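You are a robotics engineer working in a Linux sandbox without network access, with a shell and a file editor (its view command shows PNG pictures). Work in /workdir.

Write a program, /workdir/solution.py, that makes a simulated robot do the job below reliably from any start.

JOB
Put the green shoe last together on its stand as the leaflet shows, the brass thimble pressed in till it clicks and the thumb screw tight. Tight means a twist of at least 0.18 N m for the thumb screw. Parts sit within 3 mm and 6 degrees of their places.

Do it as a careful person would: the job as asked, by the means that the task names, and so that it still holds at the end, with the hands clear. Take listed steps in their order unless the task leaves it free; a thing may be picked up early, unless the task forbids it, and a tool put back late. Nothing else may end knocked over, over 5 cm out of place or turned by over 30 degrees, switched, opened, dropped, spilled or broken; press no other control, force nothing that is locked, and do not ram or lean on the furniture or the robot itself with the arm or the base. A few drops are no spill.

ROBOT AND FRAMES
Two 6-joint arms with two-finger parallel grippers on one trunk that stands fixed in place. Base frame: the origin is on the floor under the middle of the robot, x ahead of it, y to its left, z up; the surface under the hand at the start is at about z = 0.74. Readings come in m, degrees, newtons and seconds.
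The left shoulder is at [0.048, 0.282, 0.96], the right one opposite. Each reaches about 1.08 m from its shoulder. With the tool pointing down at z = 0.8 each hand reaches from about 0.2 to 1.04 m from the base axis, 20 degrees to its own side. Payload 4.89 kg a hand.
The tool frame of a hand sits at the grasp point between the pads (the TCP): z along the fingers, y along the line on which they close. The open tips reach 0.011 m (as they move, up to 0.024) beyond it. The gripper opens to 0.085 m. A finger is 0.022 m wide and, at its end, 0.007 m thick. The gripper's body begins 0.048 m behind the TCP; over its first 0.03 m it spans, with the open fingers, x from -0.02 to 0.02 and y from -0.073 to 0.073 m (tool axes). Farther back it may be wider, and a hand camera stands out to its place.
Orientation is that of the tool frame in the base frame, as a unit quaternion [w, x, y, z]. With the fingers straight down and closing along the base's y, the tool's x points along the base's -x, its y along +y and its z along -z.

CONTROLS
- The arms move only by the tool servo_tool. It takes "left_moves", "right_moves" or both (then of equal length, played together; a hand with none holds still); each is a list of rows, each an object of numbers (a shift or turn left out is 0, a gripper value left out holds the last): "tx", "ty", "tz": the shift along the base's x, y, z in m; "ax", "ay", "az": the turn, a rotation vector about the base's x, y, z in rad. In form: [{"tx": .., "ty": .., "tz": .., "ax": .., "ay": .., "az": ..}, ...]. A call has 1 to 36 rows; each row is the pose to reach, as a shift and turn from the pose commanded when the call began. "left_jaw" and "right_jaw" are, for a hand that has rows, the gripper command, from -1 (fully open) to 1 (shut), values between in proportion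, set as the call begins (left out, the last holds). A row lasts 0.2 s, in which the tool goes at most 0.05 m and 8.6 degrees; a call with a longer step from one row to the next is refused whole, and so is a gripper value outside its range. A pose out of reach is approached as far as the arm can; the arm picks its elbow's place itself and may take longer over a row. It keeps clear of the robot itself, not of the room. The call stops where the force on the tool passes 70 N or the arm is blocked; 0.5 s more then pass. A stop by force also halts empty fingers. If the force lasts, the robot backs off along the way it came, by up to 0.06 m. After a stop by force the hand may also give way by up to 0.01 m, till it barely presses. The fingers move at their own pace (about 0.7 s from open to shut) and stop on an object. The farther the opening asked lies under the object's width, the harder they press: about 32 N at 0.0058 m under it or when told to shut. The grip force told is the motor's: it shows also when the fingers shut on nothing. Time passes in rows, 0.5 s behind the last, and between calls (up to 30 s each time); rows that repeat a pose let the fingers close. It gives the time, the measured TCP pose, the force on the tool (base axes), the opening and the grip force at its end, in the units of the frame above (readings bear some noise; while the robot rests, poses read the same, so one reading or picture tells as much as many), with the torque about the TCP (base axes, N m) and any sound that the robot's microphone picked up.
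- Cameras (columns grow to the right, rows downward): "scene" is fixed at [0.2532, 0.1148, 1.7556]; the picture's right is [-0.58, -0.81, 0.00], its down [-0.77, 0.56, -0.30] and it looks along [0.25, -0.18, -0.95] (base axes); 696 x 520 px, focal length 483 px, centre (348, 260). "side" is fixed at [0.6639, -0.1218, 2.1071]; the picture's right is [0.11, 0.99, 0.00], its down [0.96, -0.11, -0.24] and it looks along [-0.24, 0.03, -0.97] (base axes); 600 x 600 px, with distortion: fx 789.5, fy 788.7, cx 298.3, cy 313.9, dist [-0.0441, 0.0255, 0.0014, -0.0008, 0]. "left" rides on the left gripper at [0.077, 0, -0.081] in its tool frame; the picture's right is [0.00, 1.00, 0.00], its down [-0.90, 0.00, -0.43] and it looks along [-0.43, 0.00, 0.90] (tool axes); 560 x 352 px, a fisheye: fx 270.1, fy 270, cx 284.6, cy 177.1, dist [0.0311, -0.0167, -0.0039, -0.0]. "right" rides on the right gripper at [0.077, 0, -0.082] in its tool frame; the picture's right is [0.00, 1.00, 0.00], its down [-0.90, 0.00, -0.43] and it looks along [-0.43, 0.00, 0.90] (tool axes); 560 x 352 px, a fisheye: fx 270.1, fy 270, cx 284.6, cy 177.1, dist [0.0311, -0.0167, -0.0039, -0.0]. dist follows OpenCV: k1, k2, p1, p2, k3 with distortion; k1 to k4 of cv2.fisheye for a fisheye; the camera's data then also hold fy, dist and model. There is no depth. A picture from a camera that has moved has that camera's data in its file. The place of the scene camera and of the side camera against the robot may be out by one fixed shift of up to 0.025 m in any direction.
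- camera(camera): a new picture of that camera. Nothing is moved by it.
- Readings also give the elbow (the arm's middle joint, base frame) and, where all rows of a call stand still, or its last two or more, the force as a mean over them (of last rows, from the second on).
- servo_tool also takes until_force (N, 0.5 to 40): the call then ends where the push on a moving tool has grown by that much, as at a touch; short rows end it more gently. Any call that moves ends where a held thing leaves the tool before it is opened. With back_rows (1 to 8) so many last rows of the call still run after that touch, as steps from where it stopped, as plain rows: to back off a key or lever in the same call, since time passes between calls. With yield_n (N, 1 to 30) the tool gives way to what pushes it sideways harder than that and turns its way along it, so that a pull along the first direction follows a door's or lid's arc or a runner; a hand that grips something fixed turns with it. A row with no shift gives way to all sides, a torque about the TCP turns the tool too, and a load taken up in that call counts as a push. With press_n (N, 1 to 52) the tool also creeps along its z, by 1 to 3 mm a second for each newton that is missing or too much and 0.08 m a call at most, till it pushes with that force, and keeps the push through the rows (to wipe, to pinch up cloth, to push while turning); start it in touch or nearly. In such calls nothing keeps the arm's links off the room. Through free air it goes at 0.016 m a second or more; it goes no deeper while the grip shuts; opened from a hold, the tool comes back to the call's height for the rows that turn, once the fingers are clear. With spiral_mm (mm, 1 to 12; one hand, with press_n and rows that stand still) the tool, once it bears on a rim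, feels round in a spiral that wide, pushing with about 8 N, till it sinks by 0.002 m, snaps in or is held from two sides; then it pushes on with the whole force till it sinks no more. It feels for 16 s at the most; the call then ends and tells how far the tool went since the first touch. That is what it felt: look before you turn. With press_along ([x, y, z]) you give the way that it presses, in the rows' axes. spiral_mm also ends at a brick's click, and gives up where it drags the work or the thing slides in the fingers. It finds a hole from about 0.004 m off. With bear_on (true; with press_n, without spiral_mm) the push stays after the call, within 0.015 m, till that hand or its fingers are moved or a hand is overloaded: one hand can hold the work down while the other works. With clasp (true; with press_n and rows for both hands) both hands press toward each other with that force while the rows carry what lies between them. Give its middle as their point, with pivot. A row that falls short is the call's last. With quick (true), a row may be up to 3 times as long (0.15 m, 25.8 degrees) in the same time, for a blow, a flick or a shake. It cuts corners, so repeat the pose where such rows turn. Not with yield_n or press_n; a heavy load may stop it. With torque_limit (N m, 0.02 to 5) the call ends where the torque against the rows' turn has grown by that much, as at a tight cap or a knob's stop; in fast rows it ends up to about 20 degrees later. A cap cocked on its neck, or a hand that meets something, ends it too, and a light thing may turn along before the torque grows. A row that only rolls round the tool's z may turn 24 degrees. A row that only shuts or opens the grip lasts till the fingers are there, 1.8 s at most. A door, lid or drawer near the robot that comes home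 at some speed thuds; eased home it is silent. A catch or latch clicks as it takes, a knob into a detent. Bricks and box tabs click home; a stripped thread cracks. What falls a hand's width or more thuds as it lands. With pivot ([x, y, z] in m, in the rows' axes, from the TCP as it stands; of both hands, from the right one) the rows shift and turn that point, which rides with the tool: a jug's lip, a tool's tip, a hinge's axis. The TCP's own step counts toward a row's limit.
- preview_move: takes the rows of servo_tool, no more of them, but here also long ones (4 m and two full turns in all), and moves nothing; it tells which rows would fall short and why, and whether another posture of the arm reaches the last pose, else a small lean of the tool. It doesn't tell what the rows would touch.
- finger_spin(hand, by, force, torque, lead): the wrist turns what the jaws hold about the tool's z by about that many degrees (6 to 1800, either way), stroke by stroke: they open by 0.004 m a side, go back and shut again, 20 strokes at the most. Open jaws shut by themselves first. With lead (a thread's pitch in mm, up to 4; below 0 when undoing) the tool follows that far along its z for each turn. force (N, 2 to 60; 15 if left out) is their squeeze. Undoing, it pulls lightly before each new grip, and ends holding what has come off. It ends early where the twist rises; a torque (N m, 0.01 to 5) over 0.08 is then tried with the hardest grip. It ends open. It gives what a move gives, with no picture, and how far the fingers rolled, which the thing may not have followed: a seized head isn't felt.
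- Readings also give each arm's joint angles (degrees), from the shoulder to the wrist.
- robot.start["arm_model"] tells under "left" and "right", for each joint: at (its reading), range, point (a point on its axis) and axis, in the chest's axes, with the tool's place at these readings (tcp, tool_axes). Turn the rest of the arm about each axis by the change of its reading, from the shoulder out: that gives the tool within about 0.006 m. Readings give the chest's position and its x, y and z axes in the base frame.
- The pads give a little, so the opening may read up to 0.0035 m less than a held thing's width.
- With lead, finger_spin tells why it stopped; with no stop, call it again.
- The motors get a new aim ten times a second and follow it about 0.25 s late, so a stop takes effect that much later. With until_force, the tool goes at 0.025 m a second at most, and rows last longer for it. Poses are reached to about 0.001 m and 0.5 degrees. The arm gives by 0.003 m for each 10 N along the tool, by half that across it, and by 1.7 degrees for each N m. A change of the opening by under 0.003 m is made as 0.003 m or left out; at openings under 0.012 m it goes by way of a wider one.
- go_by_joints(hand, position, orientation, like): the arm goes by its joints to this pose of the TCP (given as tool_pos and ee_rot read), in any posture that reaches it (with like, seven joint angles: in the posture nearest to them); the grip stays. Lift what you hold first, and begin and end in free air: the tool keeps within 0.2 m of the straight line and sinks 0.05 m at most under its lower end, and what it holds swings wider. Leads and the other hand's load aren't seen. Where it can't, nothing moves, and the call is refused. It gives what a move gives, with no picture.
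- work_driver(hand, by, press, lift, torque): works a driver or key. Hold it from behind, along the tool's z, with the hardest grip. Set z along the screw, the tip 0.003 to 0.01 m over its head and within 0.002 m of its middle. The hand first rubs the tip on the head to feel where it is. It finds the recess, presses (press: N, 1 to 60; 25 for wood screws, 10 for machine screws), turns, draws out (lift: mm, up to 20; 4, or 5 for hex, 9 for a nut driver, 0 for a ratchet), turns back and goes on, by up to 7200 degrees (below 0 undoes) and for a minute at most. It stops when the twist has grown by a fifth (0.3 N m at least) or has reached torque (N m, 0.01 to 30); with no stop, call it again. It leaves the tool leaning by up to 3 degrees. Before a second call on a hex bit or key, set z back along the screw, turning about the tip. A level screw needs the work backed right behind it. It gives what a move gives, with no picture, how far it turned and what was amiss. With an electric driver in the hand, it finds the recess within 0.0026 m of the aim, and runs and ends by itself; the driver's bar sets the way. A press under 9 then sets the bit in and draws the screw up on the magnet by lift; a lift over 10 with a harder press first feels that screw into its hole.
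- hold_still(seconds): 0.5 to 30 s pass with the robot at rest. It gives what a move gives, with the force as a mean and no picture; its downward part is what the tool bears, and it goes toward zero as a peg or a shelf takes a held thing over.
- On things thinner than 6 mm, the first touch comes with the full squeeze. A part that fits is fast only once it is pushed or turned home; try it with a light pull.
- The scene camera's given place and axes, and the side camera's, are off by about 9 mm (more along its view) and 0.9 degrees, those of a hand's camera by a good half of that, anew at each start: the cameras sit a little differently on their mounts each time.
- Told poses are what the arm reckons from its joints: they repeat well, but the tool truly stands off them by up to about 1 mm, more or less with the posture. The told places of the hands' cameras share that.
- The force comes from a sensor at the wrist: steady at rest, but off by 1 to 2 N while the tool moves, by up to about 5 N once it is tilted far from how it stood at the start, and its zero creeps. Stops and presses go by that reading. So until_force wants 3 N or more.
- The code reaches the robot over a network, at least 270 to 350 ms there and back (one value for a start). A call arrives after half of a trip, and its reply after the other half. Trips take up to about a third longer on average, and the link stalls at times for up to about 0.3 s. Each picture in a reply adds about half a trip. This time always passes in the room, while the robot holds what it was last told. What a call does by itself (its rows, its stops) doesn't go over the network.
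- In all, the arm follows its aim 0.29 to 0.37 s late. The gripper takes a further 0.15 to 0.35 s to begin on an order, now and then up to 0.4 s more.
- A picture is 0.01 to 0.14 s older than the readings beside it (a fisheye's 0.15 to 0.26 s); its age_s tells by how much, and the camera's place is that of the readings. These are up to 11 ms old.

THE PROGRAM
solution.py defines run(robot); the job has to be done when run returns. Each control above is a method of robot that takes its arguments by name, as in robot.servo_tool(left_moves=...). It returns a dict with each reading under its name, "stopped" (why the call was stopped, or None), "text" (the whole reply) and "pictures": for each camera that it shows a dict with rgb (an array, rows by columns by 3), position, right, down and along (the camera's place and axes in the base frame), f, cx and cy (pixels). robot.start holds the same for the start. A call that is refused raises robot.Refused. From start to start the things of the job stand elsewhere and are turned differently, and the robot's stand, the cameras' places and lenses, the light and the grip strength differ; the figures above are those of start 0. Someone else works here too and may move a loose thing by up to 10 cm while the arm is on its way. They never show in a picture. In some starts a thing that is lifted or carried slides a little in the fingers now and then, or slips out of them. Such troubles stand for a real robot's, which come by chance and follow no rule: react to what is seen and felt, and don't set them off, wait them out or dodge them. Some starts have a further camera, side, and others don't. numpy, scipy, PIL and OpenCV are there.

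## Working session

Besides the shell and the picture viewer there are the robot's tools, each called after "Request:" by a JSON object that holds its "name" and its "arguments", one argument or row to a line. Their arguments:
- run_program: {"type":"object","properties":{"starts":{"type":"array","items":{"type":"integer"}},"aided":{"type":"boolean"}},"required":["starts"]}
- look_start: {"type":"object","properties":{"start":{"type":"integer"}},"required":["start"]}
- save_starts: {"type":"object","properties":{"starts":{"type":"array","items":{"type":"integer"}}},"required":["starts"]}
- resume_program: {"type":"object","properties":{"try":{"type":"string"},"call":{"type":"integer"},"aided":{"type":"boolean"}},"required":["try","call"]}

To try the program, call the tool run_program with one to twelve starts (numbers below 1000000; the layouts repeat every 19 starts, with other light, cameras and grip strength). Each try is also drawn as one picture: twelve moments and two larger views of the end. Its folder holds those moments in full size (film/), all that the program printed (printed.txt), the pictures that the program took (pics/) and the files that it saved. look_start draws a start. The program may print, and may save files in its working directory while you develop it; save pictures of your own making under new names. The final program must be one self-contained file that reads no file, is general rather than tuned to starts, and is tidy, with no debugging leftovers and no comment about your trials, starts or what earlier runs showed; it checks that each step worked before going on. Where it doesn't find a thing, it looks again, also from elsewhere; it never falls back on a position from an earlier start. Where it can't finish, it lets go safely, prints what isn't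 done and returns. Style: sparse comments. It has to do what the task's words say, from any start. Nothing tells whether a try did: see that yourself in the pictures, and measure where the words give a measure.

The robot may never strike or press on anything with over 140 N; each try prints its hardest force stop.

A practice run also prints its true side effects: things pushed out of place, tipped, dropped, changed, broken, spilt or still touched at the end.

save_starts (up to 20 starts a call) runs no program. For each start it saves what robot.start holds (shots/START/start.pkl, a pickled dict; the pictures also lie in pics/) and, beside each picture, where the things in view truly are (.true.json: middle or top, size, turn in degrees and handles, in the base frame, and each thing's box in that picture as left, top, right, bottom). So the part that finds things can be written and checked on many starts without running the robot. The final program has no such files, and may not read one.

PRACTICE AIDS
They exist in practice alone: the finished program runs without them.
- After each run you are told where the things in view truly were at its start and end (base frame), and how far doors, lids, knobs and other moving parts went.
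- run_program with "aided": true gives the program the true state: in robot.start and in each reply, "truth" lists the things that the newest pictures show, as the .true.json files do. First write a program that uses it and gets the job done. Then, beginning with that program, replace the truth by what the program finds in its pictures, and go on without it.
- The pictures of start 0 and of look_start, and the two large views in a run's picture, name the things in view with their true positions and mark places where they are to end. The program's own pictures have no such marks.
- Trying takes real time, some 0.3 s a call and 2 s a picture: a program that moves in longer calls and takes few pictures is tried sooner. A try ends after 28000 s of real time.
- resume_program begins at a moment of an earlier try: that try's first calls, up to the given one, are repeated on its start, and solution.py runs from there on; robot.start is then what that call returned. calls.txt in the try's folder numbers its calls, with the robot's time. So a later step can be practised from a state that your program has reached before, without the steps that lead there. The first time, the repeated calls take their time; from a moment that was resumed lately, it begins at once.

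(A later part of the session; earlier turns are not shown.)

```bash
cd /workdir; sed -n 330,760p solution.py
```

```text
        slab = cv2.erode(np.uint8(top), disc(2)) * self.usable > 0
        if slab.any():
            paler = ramp(np.median(hue[slab]) - hue, 0.035, 0.07) * (hue > 0.02) * slab
            like += cv2.morphologyEx(paler, cv2.MORPH_OPEN, disc(2))
        return like * ~self.cover(carry(self.stand, STAND_PINS), 2)

    @cached_property
    def wood(self):
        """Pixels of the parts block, behind which a thing may be hidden."""
        warm = (self.smooth("cool") < -0.07) & (self.smooth("green") < 0) & (self.smooth("brass") < 0.22)
        return np.float32(cv2.morphologyEx(np.uint8(warm), cv2.MORPH_OPEN, disc(3)))

    def behind_stand(self, points):
        eye, top = self.pose[:3, 3], self.stand[2, 3] - 0.003
        crossing = eye + (points - eye) * (top - eye[2]) / (points[..., 2:] - eye[2])
        return (points[..., 2] < top) & (off_stand(self.stand, crossing) < 0)

    @cached_property
    def changed(self):
        """Pixels that differ from the first view from the same place."""
        now, then = (np.log(cv2.GaussianBlur(np.float32(view.rgb), (0, 0), 0.8) + 25) for view in (self, self.earlier))
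        now -= np.median(now - then, (0, 1))
        change = np.maximum(now - cv2.dilate(then, disc(2)), cv2.erode(then, disc(2)) - now).max(2)
        return cv2.dilate(cv2.medianBlur(change, 5), disc(3)) > 0.07

    def overhead(self, image, grid):
        """The image on a grid of points, and where it is known."""
        u, v = np.moveaxis(self.project(grid).astype(np.float32), 2, 0)
        return cv2.remap(image, u, v, cv2.INTER_LINEAR), cv2.remap(self.usable, u, v, cv2.INTER_NEAREST)


COLOUR_RANGE = {"green": (0.06, 0.16), "brass": (0.2, 0.35), "steel": (0.015, 0.075), "slate": (0.04, 0.1)}
EDGE_STRENGTH = {"green": 0.012, "brass": 0.025, "steel": 0.007, "slate": 0.008, "dark": 0.015}


def ramp(values, low, high):
    return np.clip((values - low) / (high - low), 0, 1)


def fill(polygons, size, grow=0):
    mask = np.zeros(size, np.uint8)
    for points in polygons:
        cv2.fillConvexPoly(mask, cv2.convexHull(np.round(points * 16).astype(np.int32)), 1, shift=4)
    return cv2.dilate(mask, disc(grow)) > 0


def disc(radius):
    return cv2.getStructuringElement(cv2.MORPH_ELLIPSE, (2 * radius + 1,) * 2)


def sample(image, pixels):
    return map_coordinates(image, [pixels[..., 1], pixels[..., 0]], order=1, mode="nearest")


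def plane_grid(centre, half, pitch):
    x, y = np.meshgrid(*(np.arange(-h, h + pitch / 2, pitch) for h in np.broadcast_to(half, 2)), indexing="ij")
    return np.stack([x, y, 0 * x], 2) + centre


def mirror_face(shape, pose, eye):
    """The flat face of the screw's head that the eye sees, and what stands before it. It looks like the table."""
    if shape is not SCREW:
        return [], []
    *shaft, head = carry(pose, shape.pieces)
    return ([head[20:]], []) if (eye - head[10]) @ pose[:3, 2] > 0 else ([head[:20]], shaft)


def sweep(shape, views, centre, radius):
    """Poses of a resting shape near centre, each with its overlap with the shape's colour, best first."""
    extent = norm(carry(shape.rest, shape.pieces), axis=2).max()
    pitch = extent / 24
    margin = round(0.018 / pitch) + 1
    half = 36 + margin
    grid = plane_grid(centre, radius + half * pitch, pitch)
    maps = [view.overhead(view.likeness(shape.colour), grid) for view in views]

    def cast(pieces, eye):
        rays = (piece - eye for piece in pieces)
        shadows = (eye + ray * (centre[2] - eye[2]) / np.minimum(ray[:, 2:], -0.01) for ray in rays)
        return fill([(shadow - centre)[:, 1::-1] / pitch + half for shadow in shadows], (2 * half + 1,) * 2)

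    def total(image, mask):
        return cv2.matchTemplate(image, np.float32(mask), cv2.TM_CCORR)

    matches = []
    for yaw in range(0, 360, 10):
        pose, shared, either = shape.resting(centre, yaw), 0, 1
        for view, (like, known) in zip(views, maps):
            eye = view.pose[:3, 3]
            face, front = mirror_face(shape, pose, eye)
            inside = cast(carry(pose, shape.pieces), eye) & ~cast(face, eye) | cast(front, eye)
            ring = cv2.dilate(np.uint8(inside), disc(margin)) - cv2.dilate(np.uint8(inside), disc(1))
            shared += total(like * known, inside)
            either += np.maximum(total(known, inside), 0.7 * inside.sum()) + total(like * known, ring)
        score = shared / either
        i, j = np.unravel_index(score.argmax(), score.shape)
        matches.append((score[i, j], shape.resting(grid[i + half, j + half], yaw)))
    scores = np.array([score for score, _ in matches])
    peaks = (scores >= np.roll(scores, 1)) & (scores >= np.roll(scores, -1))
    return [matches[k] for k in np.argsort(-scores) if peaks[k]]


def outline(view, shape, pose, beside=()):
    """Points of the shape on its visible outline, with the outward normals in the picture."""
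    placed = carry(pose, shape.pieces)
    points, normals = [], []
    for piece, corners in zip(shape.pieces, view.project(placed)):
        a = cv2.convexHull(corners.astype(np.float32), returnPoints=False)[:, 0]
        for i, j in zip(a, np.roll(a, -1)):
            step = corners[j] - corners[i]
            length = np.hypot(*step)
            count = max(1, round(length / 3)) if length > 1 else 0
            points += [piece[i] + (piece[j] - piece[i]) * (k + 0.5) / count for k in range(count)]
            normals += [(step[1] / length, -step[0] / length)] * count if count else []
    points, normals = np.reshape(points, (-1, 3)), np.reshape(normals, (-1, 2))
    pixels = view.project(carry(pose, points))
    covered = view.cover(placed)
    for other, other_pose in beside:
        covered |= view.cover(carry(other_pose, other.pieces), 3)
    for face in mirror_face(shape, pose, view.pose[:3, 3])[0]:
        covered |= view.cover([face], 3)
    keep = (sample(covered.astype(np.float32), pixels + 2 * normals) < 0.3) & (sample(view.usable, pixels) > 0.9)
    if shape is not STAND:
        keep &= (sample(view.wood, pixels - 3 * normals) < 0.5) & ~view.behind_stand(carry(pose, points))
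    if shape.unsure:
        keep &= ~np.all((points / MM > shape.unsure[0]) & (points / MM < shape.unsure[1]), axis=1)
    return points[keep], normals[keep]


def hole_rims(view, shape, pose, beside=()):
    hidden = any(other is PLUGS.get(shape) for other, _ in beside) or -view.pose[:3, 2] @ pose[:3, 2] < 0.3
    points = np.reshape([circle(radius, centre) for radius, centre in shape.holes if not hidden], (-1, 20, 3))
    pixels = view.project(carry(pose, points))
    step = np.roll(pixels, -1, 1) - np.roll(pixels, 1, 1)
    normals = step[..., ::-1] * (1, -1) / norm(step, axis=2, keepdims=True)
    normals *= np.sign(np.sum(normals * (pixels - pixels.mean(1, keepdims=True)), 2, keepdims=True))
    keep = sample(view.usable, pixels) > 0.9
    return points[keep], normals[keep]


def strongest(image, pixels, normals, window, order):
    """Along each normal, the place and strength of the best falling edge (order 1) or bright line (order 2)."""
    offsets = np.arange(-window - 3, window + 3.01, 0.5)
    line = pixels[:, None] + normals[:, None] * offsets[:, None]
    across = (normals[:, ::-1] * (-1, 1))[:, None]
    profile = sum(sample(image, line + side * across) for side in (-1.2, 0, 1.2)) / 3
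    response = -2 * gaussian_filter1d(profile, 2, axis=1, order=order)[:, 5:-5]
    rows, best = np.arange(len(pixels)), response[:, 1:-1].argmax(1) + 1
    before, peak, after = (response[rows, best + k] for k in (-1, 0, 1))
    fine = (before - after) / (2 * (before - 2 * peak + after) - 1e-9)
    found = pixels + normals * (offsets[5:-5][best] + 0.5 * np.clip(fine, -1, 1))[:, None]
    return found, peak * (np.abs(fine) <= 0.5)


def fit(shape, views, pose, spread, pivot=None, windows=(8, 5, 3, 2, 2), beside=()):
    """Refines a pose on the outline and hole rims. spread: expected error in mm and degrees about the pivot.

    Returns the pose and the share of the outline and rims that lies on an edge.
    """
    pivot = frame(carry(pose, shape.pieces.mean((0, 1)))) if pivot is None else pivot
    spread = in_si(spread)

    def moved(x):
        return pivot @ nudge(x * spread) @ inv(pivot) @ pose

    def misses(x, marks):
        now = moved(x)
        return np.concatenate([np.sum((view.project(carry(now, points)) - found) * normals, 1)
                               for view, points, normals, found in marks])

    x = np.zeros(6)
    for window in windows:
        marks, totals, now = [], [], moved(x)
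        for view in views:
            for source, colour in ((outline, shape.colour), (hole_rims, "dark")):
                points, normals = source(view, shape, now, beside)
                found, strength = strongest(view.channels[colour], view.project(carry(now, points)), normals, window, 1)
                good = strength > EDGE_STRENGTH[colour]
                marks.append((view, points[good], normals[good], found[good]))
                totals.append(len(points))
        trust = np.repeat([0.5, 2] * len(views), [len(mark[1]) for mark in marks])
        for _ in range(3):
            miss = misses(x, marks)
            slope = np.array([(misses(x + 1e-3 * unit, marks) - miss) * 1e3 for unit in np.eye(6)])
            weight = trust / (1 + (miss / (0.3 * window)) ** 2)
            x = x - np.linalg.solve(slope * weight @ slope.T + np.eye(6), slope * weight @ miss + x)
    return moved(x), trust @ (np.abs(misses(x, marks)) < 1) / max(np.dot([0.5, 2] * len(views), totals), 15)


def refit(shape, views, pose, spread, pivot=None, beside=()):
    """Like fit, for a shape that may have moved much."""
    fits = [fit(shape, views, pose, spread, pivot, (*wide, 5, 3, 2, 2), beside) for wide in ((), (14, 8), (26, 14, 8))]
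    return max(fits, key=lambda found: found[1])


ON_TOP = (10, 10, 0.5, 0.3, 0.3, 10)


def locate(shape, views, centre, radius):
    """Finds a resting shape near centre. Returns its pose and how sure that is, from 0 to 1."""
    matches = sweep(shape, views, centre, radius)
    if norm(shape.spot(matches[0][1]) - centre) > 0.02:
        matches = sweep(shape, views, shape.spot(matches[0][1]), 0.02)
    fits = [(*fit(shape, views, pose, ON_TOP), score) for score, pose in matches[:4] if score > matches[0][0] - 0.2]
    pose, share, score = max(fits or [(matches[0][1], 0, 0)], key=lambda f: f[1] + f[2])
    return pose, min(share, score)


def fit_white_line(views, stand, calibrate=False, windows=(10, 6, 4, 3, 2, 2)):
    """Refines the stand's pose, and if asked the camera's mount, on the stand's white line."""
    camera, (points, tangents) = views[0].camera, white_line()
    mount = camera.mount
    spread = np.r_[in_si((20, 20, 0.5, 0.2, 0.2, 10)), in_si((8, 8, 8, 1, 1, 1)) if calibrate else []]

    def placed(x):
        if calibrate:
            camera.mount = mount @ nudge((x * spread)[6:])
        return stand @ nudge((x * spread)[:6])

    def misses(x):
        now = carry(placed(x), points)
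        return np.concatenate([np.sum((view.project(now[good]) - found) * normals, 1)
                               for view, good, normals, found in marks] + [0.3 * x])

    x = np.zeros(len(spread))
    for window in windows:
        marks, total, now = [], 0, placed(x)
        for view in views:
            pixels = view.project(carry(now, points))
            step = view.project(carry(now, points + MM * tangents)) - pixels
            normals = step[:, ::-1] * (1, -1) / norm(step, axis=1, keepdims=True)
            found, strength = strongest(view.channels["light"], pixels, normals, window, 2)
            seen = sample(view.usable, pixels) > 0.9
            good = seen & (strength > 0.02)
            marks.append((view, good, normals[good], found[good]))
            total += seen.sum()
        x = least_squares(misses, x, loss="cauchy", f_scale=0.2 * window, max_nfev=12).x
    share = np.sum(np.abs(misses(x)[:-len(x)]) < 0.7) / max(total, 60)
    return placed(x), share


def candidates(shape, views, region, count):
    """Places in the region that have the shape's colour from all sides and bare table around them."""
    centre, half = region
    pitch = 0.003
    grid = plane_grid(np.r_[centre, TABLE_Z + 0.008], half, pitch)
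    like = overhead_mean(views, lambda view: view.likeness(shape.colour), grid) ** 2
    bare = overhead_mean(views, View.bare, grid)
    size = norm(carry(shape.rest, shape.pieces)[..., :2], axis=2).max() / pitch
    score = cv2.GaussianBlur(like, (0, 0), size / 3) - 0.8 * cv2.GaussianBlur(like, (0, 0), size)
    score *= cv2.GaussianBlur(bare, (0, 0), size + 3) > 0.2
    peaks = np.argwhere((score >= cv2.dilate(score, disc(int(size / 2)))) & (score > 0.02))
    return [on_table(grid[i, j]) for i, j in sorted(peaks, key=lambda p: -score[tuple(p)])[:count]]


def overhead_mean(views, image, grid):
    """An image of each view on the grid, with most weight on the views that look straight down on each point."""
    total, weights = 0, 1e-6
    for view in views:
        like, known = view.overhead(image(view), grid)
        rays = view.pose[:3, 3] - grid
        weight = known * (rays[..., 2] / norm(rays, axis=2)) ** 8
        total, weights = total + weight * like, weights + weight
    return (total / weights).astype(np.float32)


def bare_table(views, grid, without=None):
    """Where on the grid some view sees the table's top, or the one thing that is left out."""
    bare = np.max([np.prod(view.overhead(view.bare(without), grid), 0) for view in views], 0)
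    return cv2.medianBlur(np.uint8(bare > 0.5), 3)


def on_grid(values, grid):
    """The values as a function of points."""
    pitch = grid[1, 0, 0] - grid[0, 0, 0]
    return lambda points: sample(values, (points - grid[0, 0])[..., 1::-1] / pitch)


def table_grid(pitch):
    return plane_grid(on_table(WORK_AREA[0]), WORK_AREA[1], pitch)


def table_edges(views):
    """The x of the table's front edge and the y of its right end, where the wall stands."""
    grid = table_grid(0.004)
    bare, xs, ys = bare_table(views, grid), grid[:, 0, 0], grid[0, :, 1]
    ahead = np.gradient(bare[:, np.abs(ys + 0.18) < 0.38].mean(1))
    leftward = np.gradient(bare[np.abs(xs - 0.52) < 0.16].mean(0))
    return xs[np.argmax(ahead * (xs < 0.35))], ys[np.argmax(leftward * (ys < -0.5))]


def room_map(views, without, front):
    """Distance from points of the table to the nearest thing on it."""
    grid = table_grid(0.004)
    free = (overhead_mean(views, lambda view: view.bare(without), grid) > 0.7) | (grid[..., 0] < front + 0.012)
    return on_grid(0.004 * cv2.distanceTransform(cv2.medianBlur(np.uint8(free), 3), cv2.DIST_L2, 5), grid)


def leaflet_map(views, stand):
    """How far points lie behind the face of a leaflet: these are the wide things that reach to the table's back."""
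    grid = table_grid(0.004)
    bare = cv2.morphologyEx(bare_table(views, grid), cv2.MORPH_OPEN, disc(1))
    things = (bare == 0) & (grid[..., 0] > stand[0, 3] + 0.07)
    _, labels = cv2.connectedComponents(np.uint8(things))
    border = np.r_[labels[-1], labels[grid[:, 0, 0] > stand[0, 3] + 0.17, -1]]
    foot = grey_closing(np.where(things & np.isin(labels, border), grid[..., 0], 1).min(0), 30)
    return lambda at: at[..., 0] - np.interp(at[..., 1], grid[0, :, 1], foot) - LEAFLET_LEAN * (at[..., 2] - TABLE_Z)


def best_views(views, point, count):
    seeing = [view for view in views if sample(view.usable, view.project(point[None]))[0] > 0.9]
    return sorted(seeing, key=lambda view: norm(view.pose[:2, 3] - point[:2]))[:count]


def bare_around(shape, views, pose):
    """Share of bare table around a shape, in the view that shows most of it."""
    shares = []
    for view in views:
        pieces, size = carry(pose, shape.pieces), 0.012 * view.focal[0] / norm((view.pose - pose)[:3, 3])
        ring = view.cover(pieces, round(1.4 * size)) & ~view.cover(pieces, round(0.4 * size)) & (view.usable > 0)
        shares.append(view.bare()[ring].sum() / max(ring.sum(), 50))
    return max(shares)


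def search(shape, views, region):
    """Poses at which the shape may rest in the region, the likeliest first."""
    found = []
    for place in candidates(shape, views, region, 16 if shape is SCREW else 6):
        near = best_views(views, place, 3)
        if near:
            score, pose = sweep(shape, near, place, 0.05 if shape is STAND else 0.025)[0]
            found.append((score * (bare_around(shape, near, pose) if shape is SCREW else 1), pose))
    return [(score, pose) for score, pose in sorted(found, key=lambda f: -f[0]) if score > 0.1]


def table_colour(views, region):
    """The commonest hue in the region, at its usual brightness."""
    grid = plane_grid(on_table(region[0]), region[1], 0.004)
    seen = [view.overhead(cv2.blur(view.rgb.astype(np.float32), (3, 3)), grid) for view in views]
    colours = np.concatenate([rgb[known > 0] for rgb, known in seen]) + 1
    hues = np.log(colours[:, ::2] / colours[:, 1:2])
    counts, *edges = np.histogram2d(*hues.T, bins=100, range=[(-1, 1)] * 2)
    peak = np.unravel_index(cv2.GaussianBlur(counts, (0, 0), 1).argmax(), counts.shape)
    near = norm(hues - [edge[k] + 0.01 for edge, k in zip(edges, peak)], axis=1) < 0.06
    return (np.exp(np.insert(np.median(hues[near], 0), 1, 0)) * np.median(colours[near, 1])).astype(np.float32)


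# ---------------------------------------------------------------- things that lie anyhow

def unexplained(view, shape, beside, moved=False):
    """Pixels of the shape's colour that belong to none of the things beside it, and are new if it has moved."""
    fresh = (view.likeness(shape.colour) > 0.5) & (view.usable > 0)
    if moved:
        fresh &= view.changed
    for other, pose in beside:
        if other.colour == shape.colour:
            fresh &= ~view.cover(carry(pose, other.pieces), 3)
    return cv2.morphologyEx(np.uint8(fresh), cv2.MORPH_OPEN, disc(1))


def stray_points(shape, views, region, near, spread, beside, moved=False):
    """Points in the region that most views show in the shape's colour, first the likeliest and those about near."""
    pitch, size = 0.004, np.ptp(shape.skin, axis=0).min()
    masks, layers = [np.float32(unexplained(view, shape, beside, moved)) for view in views], []
    heights = TABLE_Z + np.arange(0.01, 0.11, 0.008)
    for z in heights:
        grid = plane_grid((*region[0], z), region[1], pitch)
        like, known = np.sum([view.overhead(mask, grid) for view, mask in zip(views, masks)], 0)
        layers.append(cv2.GaussianBlur((like / np.maximum(known, 3)) ** 2, (0, 0), size / pitch / 3))
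    score = np.max(layers, 0) / (1 + np.sum((grid - near)[..., :2] ** 2, 2) / spread ** 2)
    peaks = np.argwhere((score >= cv2.dilate(score, disc(8))) & (score > 0.003))
    grid[..., 2] = heights[np.argmax(layers, 0)]
    return [grid[i, j] for i, j in sorted(peaks, key=lambda p: -score[tuple(p)])]


def agreement(shape, views, pose):
    """How well the shape covers the patch of its colour, in the three views that show it best."""
    pieces, shares = carry(pose, shape.pieces), []
    for view in views:
        like, (face, front) = view.likeness(shape.colour) * view.usable, mirror_face(shape, pose, view.pose[:3, 3])
        inside = view.cover(pieces) & ~view.cover(face) | view.cover(front)
        ring = view.cover(pieces, 12) & ~view.cover(pieces, 1)
        shares.append(like[inside].sum() / (inside.sum() + like[ring].sum() + 1))
    return np.mean(sorted(shares)[-3:])


def locate_stray(shape, views, centre, beside, hints):
    """Finds a shape in any attitude near centre by climbing from many poses. Returns the pose and how sure it is."""
    random, stand = np.random.default_rng(0), views[0].stand
    points, clues = shape.skin[:130] - shape.middle, []
    for view in views:
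        inside = cv2.morphologyEx(np.uint8(view.likeness(shape.colour) > 0.5), cv2.MORPH_CLOSE, disc(4))
        outside = cv2.distanceTransform(np.uint8((inside == 0) & (view.usable > 0)), cv2.DIST_L2, 3)
        outside = np.minimum(outside, 15 - 14.5 * view.wood)
        _, blobs = cv2.connectedComponents(unexplained(view, shape, beside))
        pixels = np.argwhere((blobs > 0) & (cv2.erode(inside, disc(1)) == 0))[:, ::-1]
        apart = norm(pixels - view.project(centre), axis=1) * norm(view.pose[:3, 3] - centre) / view.focal[0]
        labels = blobs[pixels[:, 1], pixels[:, 0]]
        size = norm(points, axis=1).max()
        pixels = pixels[np.isin(labels, labels[apart < 0.9 * size]) & (apart < 1.5 * size)]
        clues.append((view, outside, np.float32(random.permutation(pixels)[:24])))

    def cost(turns, shifts):
        placed = np.einsum("nij,pj->npi", turns.as_matrix(), points) + shifts[:, None]
        sunk = np.minimum(stand[2, 3] - placed[..., 2], -off_stand(stand, placed))
        total = np.maximum(TABLE_Z - placed[..., 2], sunk).max(1).clip(0) / MM
        for view, outside, marks in clues:
            pixels = np.float32(view.project(placed))
            misses = cv2.remap(outside, pixels[..., 0], pixels[..., 1], cv2.INTER_LINEAR)
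            total += 3 * np.minimum(misses, 15 - 14.5 * view.behind_stand(placed)).mean(1)
            squares = (marks ** 2).sum(1) - 2 * pixels @ marks.T + (pixels ** 2).sum(2)[..., None]
            total += np.sqrt(squares.min(1).clip(4, 400)).sum(1) / 24
        return total

    turns = Rotation.from_quat(random.normal(size=(900, 4)))
    shifts = np.tile(centre, (900, 1))
    for count, rounds, shake in ((900, 8, 8), (300, 14, 5), (100, 25, 3), (40, 40, 1.5)):
        costs = cost(turns, shifts)
        best = np.argsort(costs)[:count]
        turns, shifts, costs = turns[best], shifts[best], costs[best]
        for _ in range(rounds):
            step = random.normal(size=(count, 6)) * shake * in_si((0.7, 0.7, 0.7, 1.6, 1.6, 1.6))
            stepped = cost(Rotation.from_rotvec(step[:, 3:]) * turns, shifts + step[:, :3])
            step[stepped >= costs] = 0
            turns, shifts = Rotation.from_rotvec(step[:, 3:]) * turns, shifts + step[:, :3]
            costs = np.minimum(costs, stepped)

    starts = list(hints)
    for k in np.argsort(costs):
        pose = frame(shifts[k], turns[k].as_matrix()) @ frame(-shape.middle)
        if len(starts) < 8 and all(norm(difference(pose, other)[3:]) > 15 * DEG for other in starts):
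```

```bash
cd /workdir; sed -n 760,1200p solution.py
```

```text
        if len(starts) < 8 and all(norm(difference(pose, other)[3:]) > 15 * DEG for other in starts):
            starts.append(pose)
    fits = [fit(shape, views, pose, (4, 4, 4, 8, 8, 8), None, (8, 6, 4, 3, 2, 2), beside) for pose in starts]
    middles = np.array([pose for pose, _ in fits]) @ frame(shape.middle)
    costs = cost(Rotation.from_matrix(middles[:, :3, :3]), middles[:, :3, 3])
    return fits[np.argmax([share - 0.03 * loss for (_, share), loss in zip(fits, costs)])]


def identify(shape, views, point, seat, beside):
    """The pose of a stray thing near the point, which may be its seat, and how sure that is."""
    points = stray_points(shape, views, (point[:2], 0.08), point, 0.04, beside)
    centre = next((at for at in points if norm(at - point) < 0.04), point)
    off_seat = centre - carry(seat, shape.middle)
    if shape in (THIMBLE, SCREW) and norm(off_seat[:2]) < 0.006 and off_seat[2] > 0:
        return seat, 1.0
    pose, sure = locate_stray(shape, views, centre, beside, [seat] if norm(off_seat) < 0.03 else [])
    if shape is not SCREW:
        return pose, sure
    # The screw mirrors too much for its outline to decide, so the ways in which it can rest compete by their overlap.
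    tops = [TABLE_Z, TABLE_Z + STAND_HEIGHT] if off_stand(views[0].stand, point) < 0.005 else [TABLE_Z]
    poses = [(form, sweep(form, views, np.r_[point[:2], z], 0.025)[0][1]) for form in (SCREW, UPENDED) for z in tops]
    finds = [(pose, agreement(form, views, pose)) for form, pose in [(SCREW, pose), *poses]]
    return max(finds, key=lambda find: find[1])


# ---------------------------------------------------------------- grasps that put a thing right

# Lines along which a green part can be pinched: a point in mm, an axis and the drawback.
PINCHES = {FOREPART: [((4, -14, 18), 0, 15), ((-1, 29, 11), 0, 0)],
           HEEL: [((0, -64, 22), 0, 0), ((0, -70, 47), 1, 4), ((0, -62, 30), 2, 8)],
           INSTEP: [((4, -12, 41), 0, 0), ((3, -2, 39), 1, 4)]}
# Attitudes in which a green part stays: its upward axis, by how many degrees that may be missed, and the drawback.
STANCES = {FOREPART: [(UP, 65, 0)], HEEL: [(UP, 42, 0), ((0.98, 0, -0.21), 40, 70), ((-0.98, 0, -0.21), 40, 70)],
           INSTEP: [(UP, 52, 0), ((0, 1, 0), 16, 70)]}
WRIST, WRIST_ROOM = np.array([0, 0, -0.242]), 0.18
BACK = frame((0, 0, -0.055))


def hand_points(gap):
    """Points on the fingers, the gripper's body, its camera and the wrist."""
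    tip, side = reach(gap), gap / 2
    half = np.r_[box(np.linspace(-0.011, 0.011, 5), (side, side + 0.008), (tip, tip - 0.009)),
                 box((-0.011, 0, 0.011), (side, side + 0.016), (tip - 0.02, tip - 0.03)),
                 box((-0.02, 0, 0.02), (side + 0.002, side + 0.03), (tip - 0.04,)),
                 box((-0.02, 0.02), (0.02, 0.045 + 0.66 * side), (-0.05, -0.075)),
                 box((-0.04, 0.04), (0.01, 0.05), (-0.09, -0.14, -0.2)),
                 box((0.06, 0.1), (0.025,), (-0.075, -0.11))]
    return np.r_[half, half * (1, -1, 1)]


def height_map(shape, pose, views, stand, beside, leaflet):
    """Height of what surrounds the shape. Unknown things count as tall as the parts block, unless it lies on them."""
    pitch, low = 0.0015, carry(pose, shape.skin)[:, 2].min()
    grid = plane_grid(shape.spot(pose), 0.2, pitch)
    slab = off_stand(stand, grid)
    aloft = low > TABLE_Z + 0.008 and off_stand(stand, shape.spot(pose)) > 0
    bare = bare_table(views, grid, (shape, pose))
    before_edge = np.maximum.accumulate(bare.mean(1))[:, None] < 0.2
    heights = np.where(bare | before_edge | (slab < 0.008), TABLE_Z, low if aloft else BLOCK_Z)
    heights[slab < 0] = stand[2, 3]
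    heights = np.maximum(heights, TABLE_Z + leaflet(grid) / LEAFLET_LEAN)
    points = np.concatenate([*carry(stand, STAND_PINS), *(carry(place, other.body) for other, place in beside)])
    cells = np.round((points - grid[0, 0])[:, :2] / pitch).astype(int).clip(0, len(grid) - 1)
    np.maximum.at(heights, tuple(cells.T), points[:, 2])
    heights = grey_closing(np.float32(heights), 6)
    return [on_grid(cv2.dilate(heights, disc(margin)), grid) for margin in (1, 3, 6)]


def crowding(hand, width, heights):
    """Drawback of a grasp for touching what surrounds the thing, or for coming near it."""
    points = carry(hand, np.r_[hand_points(width), hand_points(min(width + 0.011, 0.085))])
    hits = np.array([np.maximum(height(points) + 0.001 - points[:, 2], 0) for height in heights]) / MM
    return np.dot((20, 3, 1), np.sqrt(hits.clip(0, 10).sum(1)))


def pinches(shape, pose):
    """Point, closing direction and drawback of each way to pinch the shape."""
    if shape in PINCHES:
        return [(carry(pose, np.array(at) * MM), pose[:3, axis], drawback) for at, axis, drawback in PINCHES[shape]]
    head, yaw = carry(pose, shape.pieces[-1].mean(0)), heading(pose[:3, 2])
    ways = [(head, turn, abs(turn) / 4) for turn in (0, -20, 20, -40, 40)]
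    ways += [(carry(pose, -0.015 * UP), 0, 12), (carry(pose, shape.middle), 90, 15 if shape is THIMBLE else 40)]
    return [(point, about("z", yaw + turn)[:3, 1], drawback) for point, turn, drawback in ways]


class Laying:
    """The attitudes in which the hand can put things down in a lane."""

    def __init__(self, lane, has_room):
        self.lane, hands = lane, []
        for yaw, pitch, roll in box(range(-135, 136, 15), range(-55, 41, 5), range(-30, 31, 10)):
            hand = tool(lane[:3, 3], yaw, pitch) @ about("x", roll)
            lean = -hand[:3, 2] @ lane[:3, :3]
            upright, along = lean[2] > np.cos(15 * DEG), lean[2] > 0.55 and abs(heading(lean)) < 35
            if (upright or along) and abs(wrist_turn(hand)) < 150 and has_room(raised(hand, 0.03) @ BACK):
                hands.append(hand[:3, :3])
        self.hands = np.array(hands)
        self.tilts = degrees_off(-self.hands[:, 2, 2])

    def best(self, shape, grip, gap):
        """The hand pose that lays the held shape as it should lie, or a step nearer to that, and its drawback."""
        wanted, misses = (self.lane @ shape.rest)[:3, 2], []
        for axis, margin, drawback in STANCES.get(shape, [(UP, 180, 0)]):
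            off = degrees_off(wanted @ self.hands @ grip[:3, :3] @ axis)
            misses.append(drawback + off + 200 * (off > margin))
        low = (self.hands[:, 2] @ carry(grip, shape.skin[:80]).T).min(1)
        fall = np.maximum(low + 0.001 - (self.hands[:, 2] @ hand_points(gap).T).min(1), 0)
        drawback = np.min(misses, 0) + 0.2 * self.tilts + 3 * fall / MM
        k = drawback.argmin()
        spot = carry(self.lane, (0.03 * (shape in PINCHES), 0, 0)) - self.hands[k] @ carry(grip, shape.middle)
        return frame((*spot[:2], TABLE_Z - low[k] + fall[k]), self.hands[k]), drawback[k]


def grasps(shape, pose, heights, laying):
    """Drawback, hand pose and width of the grasps from which the shape can be laid as it should lie, best first."""
    body, found = carry(pose, shape.body), []
    for point, axis, drawback in pinches(shape, pose):
        if abs(axis[2]) > 0.65:
            continue
        for sign, pitch, depth, shift in box((1, -1), range(-45, 46, 15), (0.004, 0.007, 0.01), (0, -0.007, 0.007)):
            tips = (level(point, heading(sign * axis) - 90) @ about("x", np.arcsin(sign * axis[2]) / DEG)
                    @ about("y", 180 - pitch) @ frame((shift, 0, depth)))
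            local = carry(inv(tips), body)
            across = local[(np.abs(local[:, 0]) < 0.013) & (local[:, 2] < 0.002), 1]
            width = np.ptp(across)
            if width > 0.082 or local[np.abs(local[:, 0]) < 0.022, 2].min() < -0.044 - reach(width):
                continue
            hand = tips @ frame((0, across.min() + width / 2, -reach(width)))
            if abs(wrist_turn(hand)) > 140:
                continue
            cost = drawback + 0.3 * degrees_off(-hand[2, 2]) + (abs(shift) - depth) / MM
            cost += 3 * crowding(hand, width, heights) + laying.best(shape, inv(hand) @ pose, width)[1]
            found.append((cost, hand, width))
    return sorted(found, key=lambda f: f[0])


# ---------------------------------------------------------------- the arm

class Trouble(Exception):
    """A step didn't work out."""


class OutOfReach(Trouble):
    """The hand ended short of its aim."""


class Arm:
    def __init__(self, robot, side):
        self.robot, self.side, self.reply = robot, side, robot.start

    def reading(self, name):
        return self.reply[f"{self.side}_{name}"]

    @property
    def pose(self):
        return frame(self.reading("tool_pos"), Rotation.from_quat(np.roll(self.reading("ee_rot"), -1)).as_matrix())

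    @property
    def gap(self):
        return self.reading("finger_gap")

    @property
    def empty(self):
        return self.gap < 0.002 or "left the tool" in (self.reply["stopped"] or "")

    def path(self, start, end, step=0.04, turn=7.5):
        """Even steps from start to end, turning the way that the wrist has room for."""
        yaws = [bearing(pose) + wrist_turn(pose) for pose in (start, end)]
        first, last = (about("z", -yaw) @ frame(rotation=pose[:3, :3]) for yaw, pose in zip(yaws, (start, end)))
        lean, shift = difference(last, first)[3:], (end - start)[:3, 3]
        count = int(max(norm(shift) / step, norm((yaws[1] - yaws[0]) * UP + lean / DEG) / turn)) + 1
        return [level(start[:3, 3] + share * shift, yaws[0] + share * (yaws[1] - yaws[0]))
                @ nudge(np.r_[0, 0, 0, share * lean]) @ first for share in np.arange(1, count + 1) / count]

    def through(self, corners, step):
        return [pose for start, end in zip(corners, corners[1:]) for pose in self.path(start, end, step)]

    def rows(self, poses):
        steps = np.array([difference(pose, self.pose) for pose in poses])
        for last, turn in zip(steps[:, 3:], steps[1:, 3:]):
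            if norm(turn - last) > np.pi:
                turn *= 1 - 2 * np.pi / norm(turn)
        names = "tx", "ty", "tz", "ax", "ay", "az"
        return {f"{self.side}_moves": [dict(zip(names, step)) for step in steps.tolist()]}

    def follow(self, poses, gap=None, **options):
        """Plays the poses; True if nothing stopped the hand."""
        if gap is not None:
            options[f"{self.side}_jaw"] = float(np.clip(1 - 2 * gap / 0.085, -1, 1))
        while poses:
            count = 1
            while count < min(len(poses), 36) and norm(difference(poses[count], self.pose)[3:]) < 130 * DEG:
                count += 1
            self.reply = self.robot.servo_tool(**self.rows(poses[:count]), **options)
            if self.reply["stopped"]:
                return False
            poses = poses[count:]
            if poses:
                poses = self.path(self.pose, poses[0], 0.048, 8.4)[:-1] + poses
        return True

    def move(self, *targets, gap=None, step=0.04):
        """A move through free air."""
        for aims in (targets, targets[-1:]):
            if not self.follow(self.through([self.pose, *aims], step) + [aims[-1]] * 2, gap):
                raise Trouble(f"the hand was stopped: {self.reply['stopped']}")
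            miss = difference(aims[-1], self.pose)
            if norm(miss[:3]) < 0.003 and norm(miss[3:]) < 2 * DEG:
                return
            if norm(self.reading("ft_force")) > 8:
                raise Trouble("the hand bears on something")
        raise OutOfReach("the hand can't reach its aim")

    def settle(self, target):
        """Takes out what is left of the error after a move."""
        self.move(target, step=0.01)
        for _ in range(2):
            if norm(difference(target, self.pose)[:3]) > 0.25 * MM:
                self.move(target)

    def feel(self, target, force=6, step=0.004):
        """A guarded move; True if it ended at a touch."""
        return not self.follow(self.path(self.pose, target, step, 2) + [target], until_force=force)

    def jaws(self, gap):
        self.follow([self.pose] * 6, gap)

    def press(self, force, rows=6, **options):
        self.follow([self.pose] * rows, press_n=force, press_along=[0, 0, -1], **options)

    def can_reach(self, *targets):
        rows = self.rows([*self.path(self.pose, targets[0], 0.2, 45), *targets[1:]])
        return "short" not in self.robot.preview_move(**rows)["text"]


# ---------------------------------------------------------------- the job

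# Where the finger tips go on a green part (mm), the hand's turn on it, its width there, and how far it slides home.
Grip = namedtuple("Grip", "point turn width way", defaults=[0])
GRIPS = {FOREPART: Grip((-1.3, 32.5, 6), 90, 0.080, 0.016), HEEL: Grip((1, -70.7, 36), 0, 0.0775, 0.034),
         INSTEP: Grip((3.8, -9, 35.5), 90, 0.046, 0.012)}
WAISTS = {FOREPART: Grip((4, -14, 20), 90, 0.053), HEEL: Grip((0, -64, 25), 90, 0.052)}
# The part that takes a pin, its head's middle, width and offset on the pads, its shaft's length and how deep it is put.
Pin = namedtuple("Pin", "part head width aside length depth")
PINS = {THIMBLE: Pin(HEEL, 0.0045, 0.020, 0.0045, 0.026, 0.014), SCREW: Pin(INSTEP, 0.0115, 0.026, 0.002, 0.033, 0.029)}
# How each thing may shift (mm) and turn (degrees) between the pads, in the hand's axes.
SLIDES = {FOREPART: (0.7, 0.4, 5, 1, 6, 1), HEEL: (0.7, 0.3, 5, 0.5, 3, 0.3), INSTEP: (0.3, 0.3, 5, 0.5, 3, 0.5)}
SURE = {FOREPART: 0.65, HEEL: 0.65, INSTEP: 0.65, THIMBLE: 0.5, SCREW: 0.33}
SURVEYS = ([(0.62, -0.38), (0.62, -0.12), (0.62, 0.12), (0.40, 0.12), (0.40, -0.12), (0.40, -0.38)],
           [(0.56, -0.39), (0.56, -0.2), (0.56, 0.0), (0.56, 0.22), (0.36, 0.22), (0.36, 0.0), (0.36, -0.26)])
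CALIBRATION_VIEWS = [(0, 0, 0), (-80, -15, 0.04), (-80, 15, -0.04), (0, -20, 0), (80, 15, 0.04), (80, -15, -0.04)]
HOVER_Z = 0.845
TWISTS = (0.26, 0.26, 0.26, 0.26, 0.22, 0.22)     # lower in the end, in case the pads slide on the head
MOST_TROUBLES = 16


def facing(yaw):
    """Of the two hand yaws that close along one line, the one that keeps the camera off the leaflet."""
    return (yaw + 90) % 180 - 90


def aim(point, distance, yaw, pitch):
    """Hand pose that puts the camera at that distance from the point, looking at it."""
    hand = tool((0, 0, 0), yaw, pitch)
    return frame(point - carry(hand, (0.077 - 0.43 * distance, 0, -0.082 + 0.903 * distance))) @ hand


def grasp_pose(grip, pose, flip=0):
    tips = carry(pose, np.array(grip.point) * MM)
    return tool(tips + reach(grip.width) * UP, facing(heading(pose[:3, 0]) + grip.turn) + flip)


def slanted_grasp(shape, pose):
    """Takes a lying pin by its head at a slant, so that the hand can stand it up."""
    pin, slant = PINS[shape], tool((0, 0, 0), shape.yaw(pose), -40)
    return frame(carry(pose, pin.head * UP) - carry(slant, (-pin.aside, 0, reach(pin.width) - 0.0055))) @ slant


def hover(shape, pose):
    turn = GRIPS[shape].turn if shape in GRIPS else 0
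    return tool((*shape.spot(pose)[:2], HOVER_Z), facing(shape.yaw(pose) + turn))


def rests_on_table(shape, pose):
    low = carry(pose, shape.skin)[:, 2].min() - TABLE_Z
    return abs(low) < 0.004 and abs(degrees_off(pose[2, 2]) - degrees_off(shape.rest[2, 2])) < 8


class Job:
    def __init__(self, robot):
        self.robot, self.arm, self.camera = robot, Arm(robot, "right"), Camera()
        self.overview, self.first_surveys = [], {}
        self.stand = self.leaflet = self.room = None
        self.front = self.wall = -np.inf
        self.placed, self.astray = {}, {}
        self.load = self.grip = None
        self.clicked = self.tight = self.centred = False
        self.failed_grasps = []

    # ------------------------------------------------------------ getting about and looking

    def look(self):
        picture = self.robot.camera(camera="right")["pictures"]["right"]
        return View(self.camera, picture, self.arm.pose, self.arm.gap, self.stand)

    def top(self):
        """Height of the tallest thing but the leaflet."""
        tops = [carry(pose, shape.skin)[:, 2].max() for shape, pose in self.placed.items()]
        return max([0.83 if self.astray else 0.8, *tops])

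    def clear_height(self, hand):
        return hand[2, 3] + self.top() + 0.03 - carry(hand, hand_points(0))[:, 2].min()

    def carrying_height(self, hand):
        points = carry(hand, np.r_[hand_points(self.arm.gap), carry(self.grip, self.load.skin)])
        bare, cluttered = (TABLE_Z, BLOCK_Z) if self.load in PINS else (TABLE_Z + 0.015, self.top())
        under = np.where(self.room(points) < 0.016, cluttered, bare)
        under[off_stand(self.stand, points) < 0.016] = self.top()
        return hand[2, 3] + (under - points[:, 2]).max() + 0.014

    def route(self, target, step):
        """The way to a target: clear of the wall, and sideways only on the robot's side of the stand's middle."""
        start, limit = self.arm.pose, 0.42 if self.stand is None else self.stand[0, 3] - 0.02
        corners = [start, *(frame((min(limit - pose[0, 3], 0), 0, 0)) @ pose for pose in (start, target)), target]
        way = self.arm.through(corners, step)
        return [start, *(frame((0, max(-self.wall_room(pose), 0), 0)) @ pose for pose in way)]

    def travel(self, target, gap=None):
        """Up, across and down with the empty hand."""
        shift, way = difference(target, self.arm.pose), []
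        if norm(shift[:2]) > 0.03 or norm(shift[3:]) > 30 * DEG:
            way = self.route(target, 0.038)
            height = max(map(self.clear_height, way))
            way = [at_height(pose, max(pose[2, 3], height)) for pose in way]
        self.arm.move(*way, target, gap=gap)

    def convey(self, target):
        """Carries the load no higher than what lies under it asks for, so that it can't fall far."""
        way = self.route(target, 0.02)
        needs, rows = np.array([self.carrying_height(pose) for pose in way]), np.arange(len(way))
        heights = (needs - 0.018 * np.abs(rows[:, None] - rows)).max(1)
        self.arm.move(*map(at_height, way, heights), target, step=0.028)

    def wall_room(self, hand):
        return carry(hand, WRIST)[1] - WRIST_ROOM - self.wall

    def has_room(self, hand):
        return (self.wall_room(hand) >= 0 and self.leaflet(carry(hand, hand_points(0.08))).max() < 0
                and norm((carry(hand, WRIST) - OTHER_SHOULDER)[:2]) > 0.25)

    def can_go(self, hand):
        return self.has_room(hand) and self.arm.can_reach(hand)

    def rise(self):
        hand = self.arm.pose
        top = at_height(hand, max(self.clear_height(hand), hand[2, 3]))
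        self.arm.follow(self.arm.path(hand, top, 0.015) + [top])

    def make_room(self):
        left = Arm(self.robot, "left")
        for arm in (left, self.arm):
            x, y, z = arm.pose[:3, 3]
            arm.move(tool((x - 0.04, y, max(z, 1.06))), gap=0.085)
        left.move(tool((0.4, 0.55, 1.06)))

    def survey(self, pattern=0):
        if self.arm.pose[2, 3] < 1.03:
            self.travel(tool((0.40, -0.3, 1.045), 0, -10), gap=0.085)
        views = []
        for x, y in SURVEYS[pattern]:
            self.arm.move(tool((x, y, 1.045), 0, -10))
            views.append(self.look())
        for view, earlier in zip(views, self.first_surveys.setdefault(pattern, views)):
            view.earlier = earlier
        self.overview = views

    def look_around(self, point):
        views = []
        for yaw, pitch in ((-80, -15), (-60, 18), (0, 20), (60, 18), (80, -15)):
            for hand in (aim(point, 0.24, yaw, pitch), aim(point, 0.24, yaw, 0)):
                rightmost = hand[1, 3] - self.wall_room(hand) + MM
                hand[:2, 3] = np.clip(hand[:2, 3], (0.28, rightmost), (self.stand[0, 3] + 0.05, 0.3))
                if self.can_go(hand):
                    with suppress(OutOfReach):
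                        self.travel(hand, gap=0.085)
                    views.append(self.look())
                    break
        return views

    def calibrate(self):
        """Finds the stand and corrects the camera's mount on its white line."""
        self.camera.table_colour = table_colour(self.overview, (WORK_AREA[0], (0.18, 0.35)))
        for _, guess in search(STAND, self.overview, WORK_AREA)[:2]:
            views = []
            for yaw, pitch, along in CALIBRATION_VIEWS:
                self.arm.move(aim(carry(guess, (0, along, 0)), 0.25, yaw, pitch))
                views.append(self.look())
            turns = [fit_white_line(views[:1], guess @ about("z", turn)) for turn in (0, 180)]
            stand, share = fit_white_line(views, max(turns, key=lambda t: t[1])[0], calibrate=True)
            if share > 0.7:
                self.stand, _ = fit_white_line(views + self.overview, stand, calibrate=True)
                self.front, self.wall = table_edges(self.overview)
                self.leaflet = leaflet_map(self.overview, self.stand)
                return
            self.camera.mount = np.eye(4)
        raise Trouble("the stand wasn't found")

    def beside(self, shape):
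        return [(other, pose) for other, pose in self.placed.items() if other is not shape]

    def inspect(self):
        """Measures the green parts on the stand, looking along the last from both ends."""
        views, along = [], facing(STAND.yaw(self.stand))
        for yaw in sorted((along - 90, along + 90), key=lambda yaw: abs(yaw - tool_yaw(self.arm.pose))):
            self.travel(aim(carry(self.stand, (0, 0, 0.03)), 0.21, yaw, 0), gap=0.085)
            views.append(self.look())
        stand, share = fit(STAND, views, self.stand, (3, 3, 2, 0.2, 0.2, 2), beside=self.beside(STAND))
        if share < 0.5:
            raise Trouble("the stand has moved")
        self.stand = level((*stand[:2, 3], self.stand[2, 3]), STAND.yaw(stand))
        for part in GRIPS:
            if part in self.placed and not (part is INSTEP and SCREW in self.placed):
                pose, share = refit(part, views, self.placed[part], (3, 3, 1, 0.3, 0.3, 3), beside=self.beside(part))
                if share > 0.45:
                    self.placed[part] = pose
                elif not self.astray:
                    self.astray[part] = carry(self.placed.pop(part), part.middle)
                    raise Trouble(f"the {part.name} isn't in its place")

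    def seat(self, shape):
        """Where a thing belongs, given the parts that are in place."""
        if shape in PINS:
            part = PINS[shape].part
            x, y, _ = carry(self.placed[part], np.array(part.holes[0][1]) * MM)
            return frame((x, y, self.stand[2, 3] + TOP * MM + 0.0008))
        base = self.stand if shape is FOREPART else self.placed[FOREPART]
        x, y, _ = carry(base, (0, 0.0003 * (shape is HEEL), 0))
        return level((x, y, self.stand[2, 3] + 0.0008), heading(base[:3, 0]))

    # ------------------------------------------------------------ finding things
```

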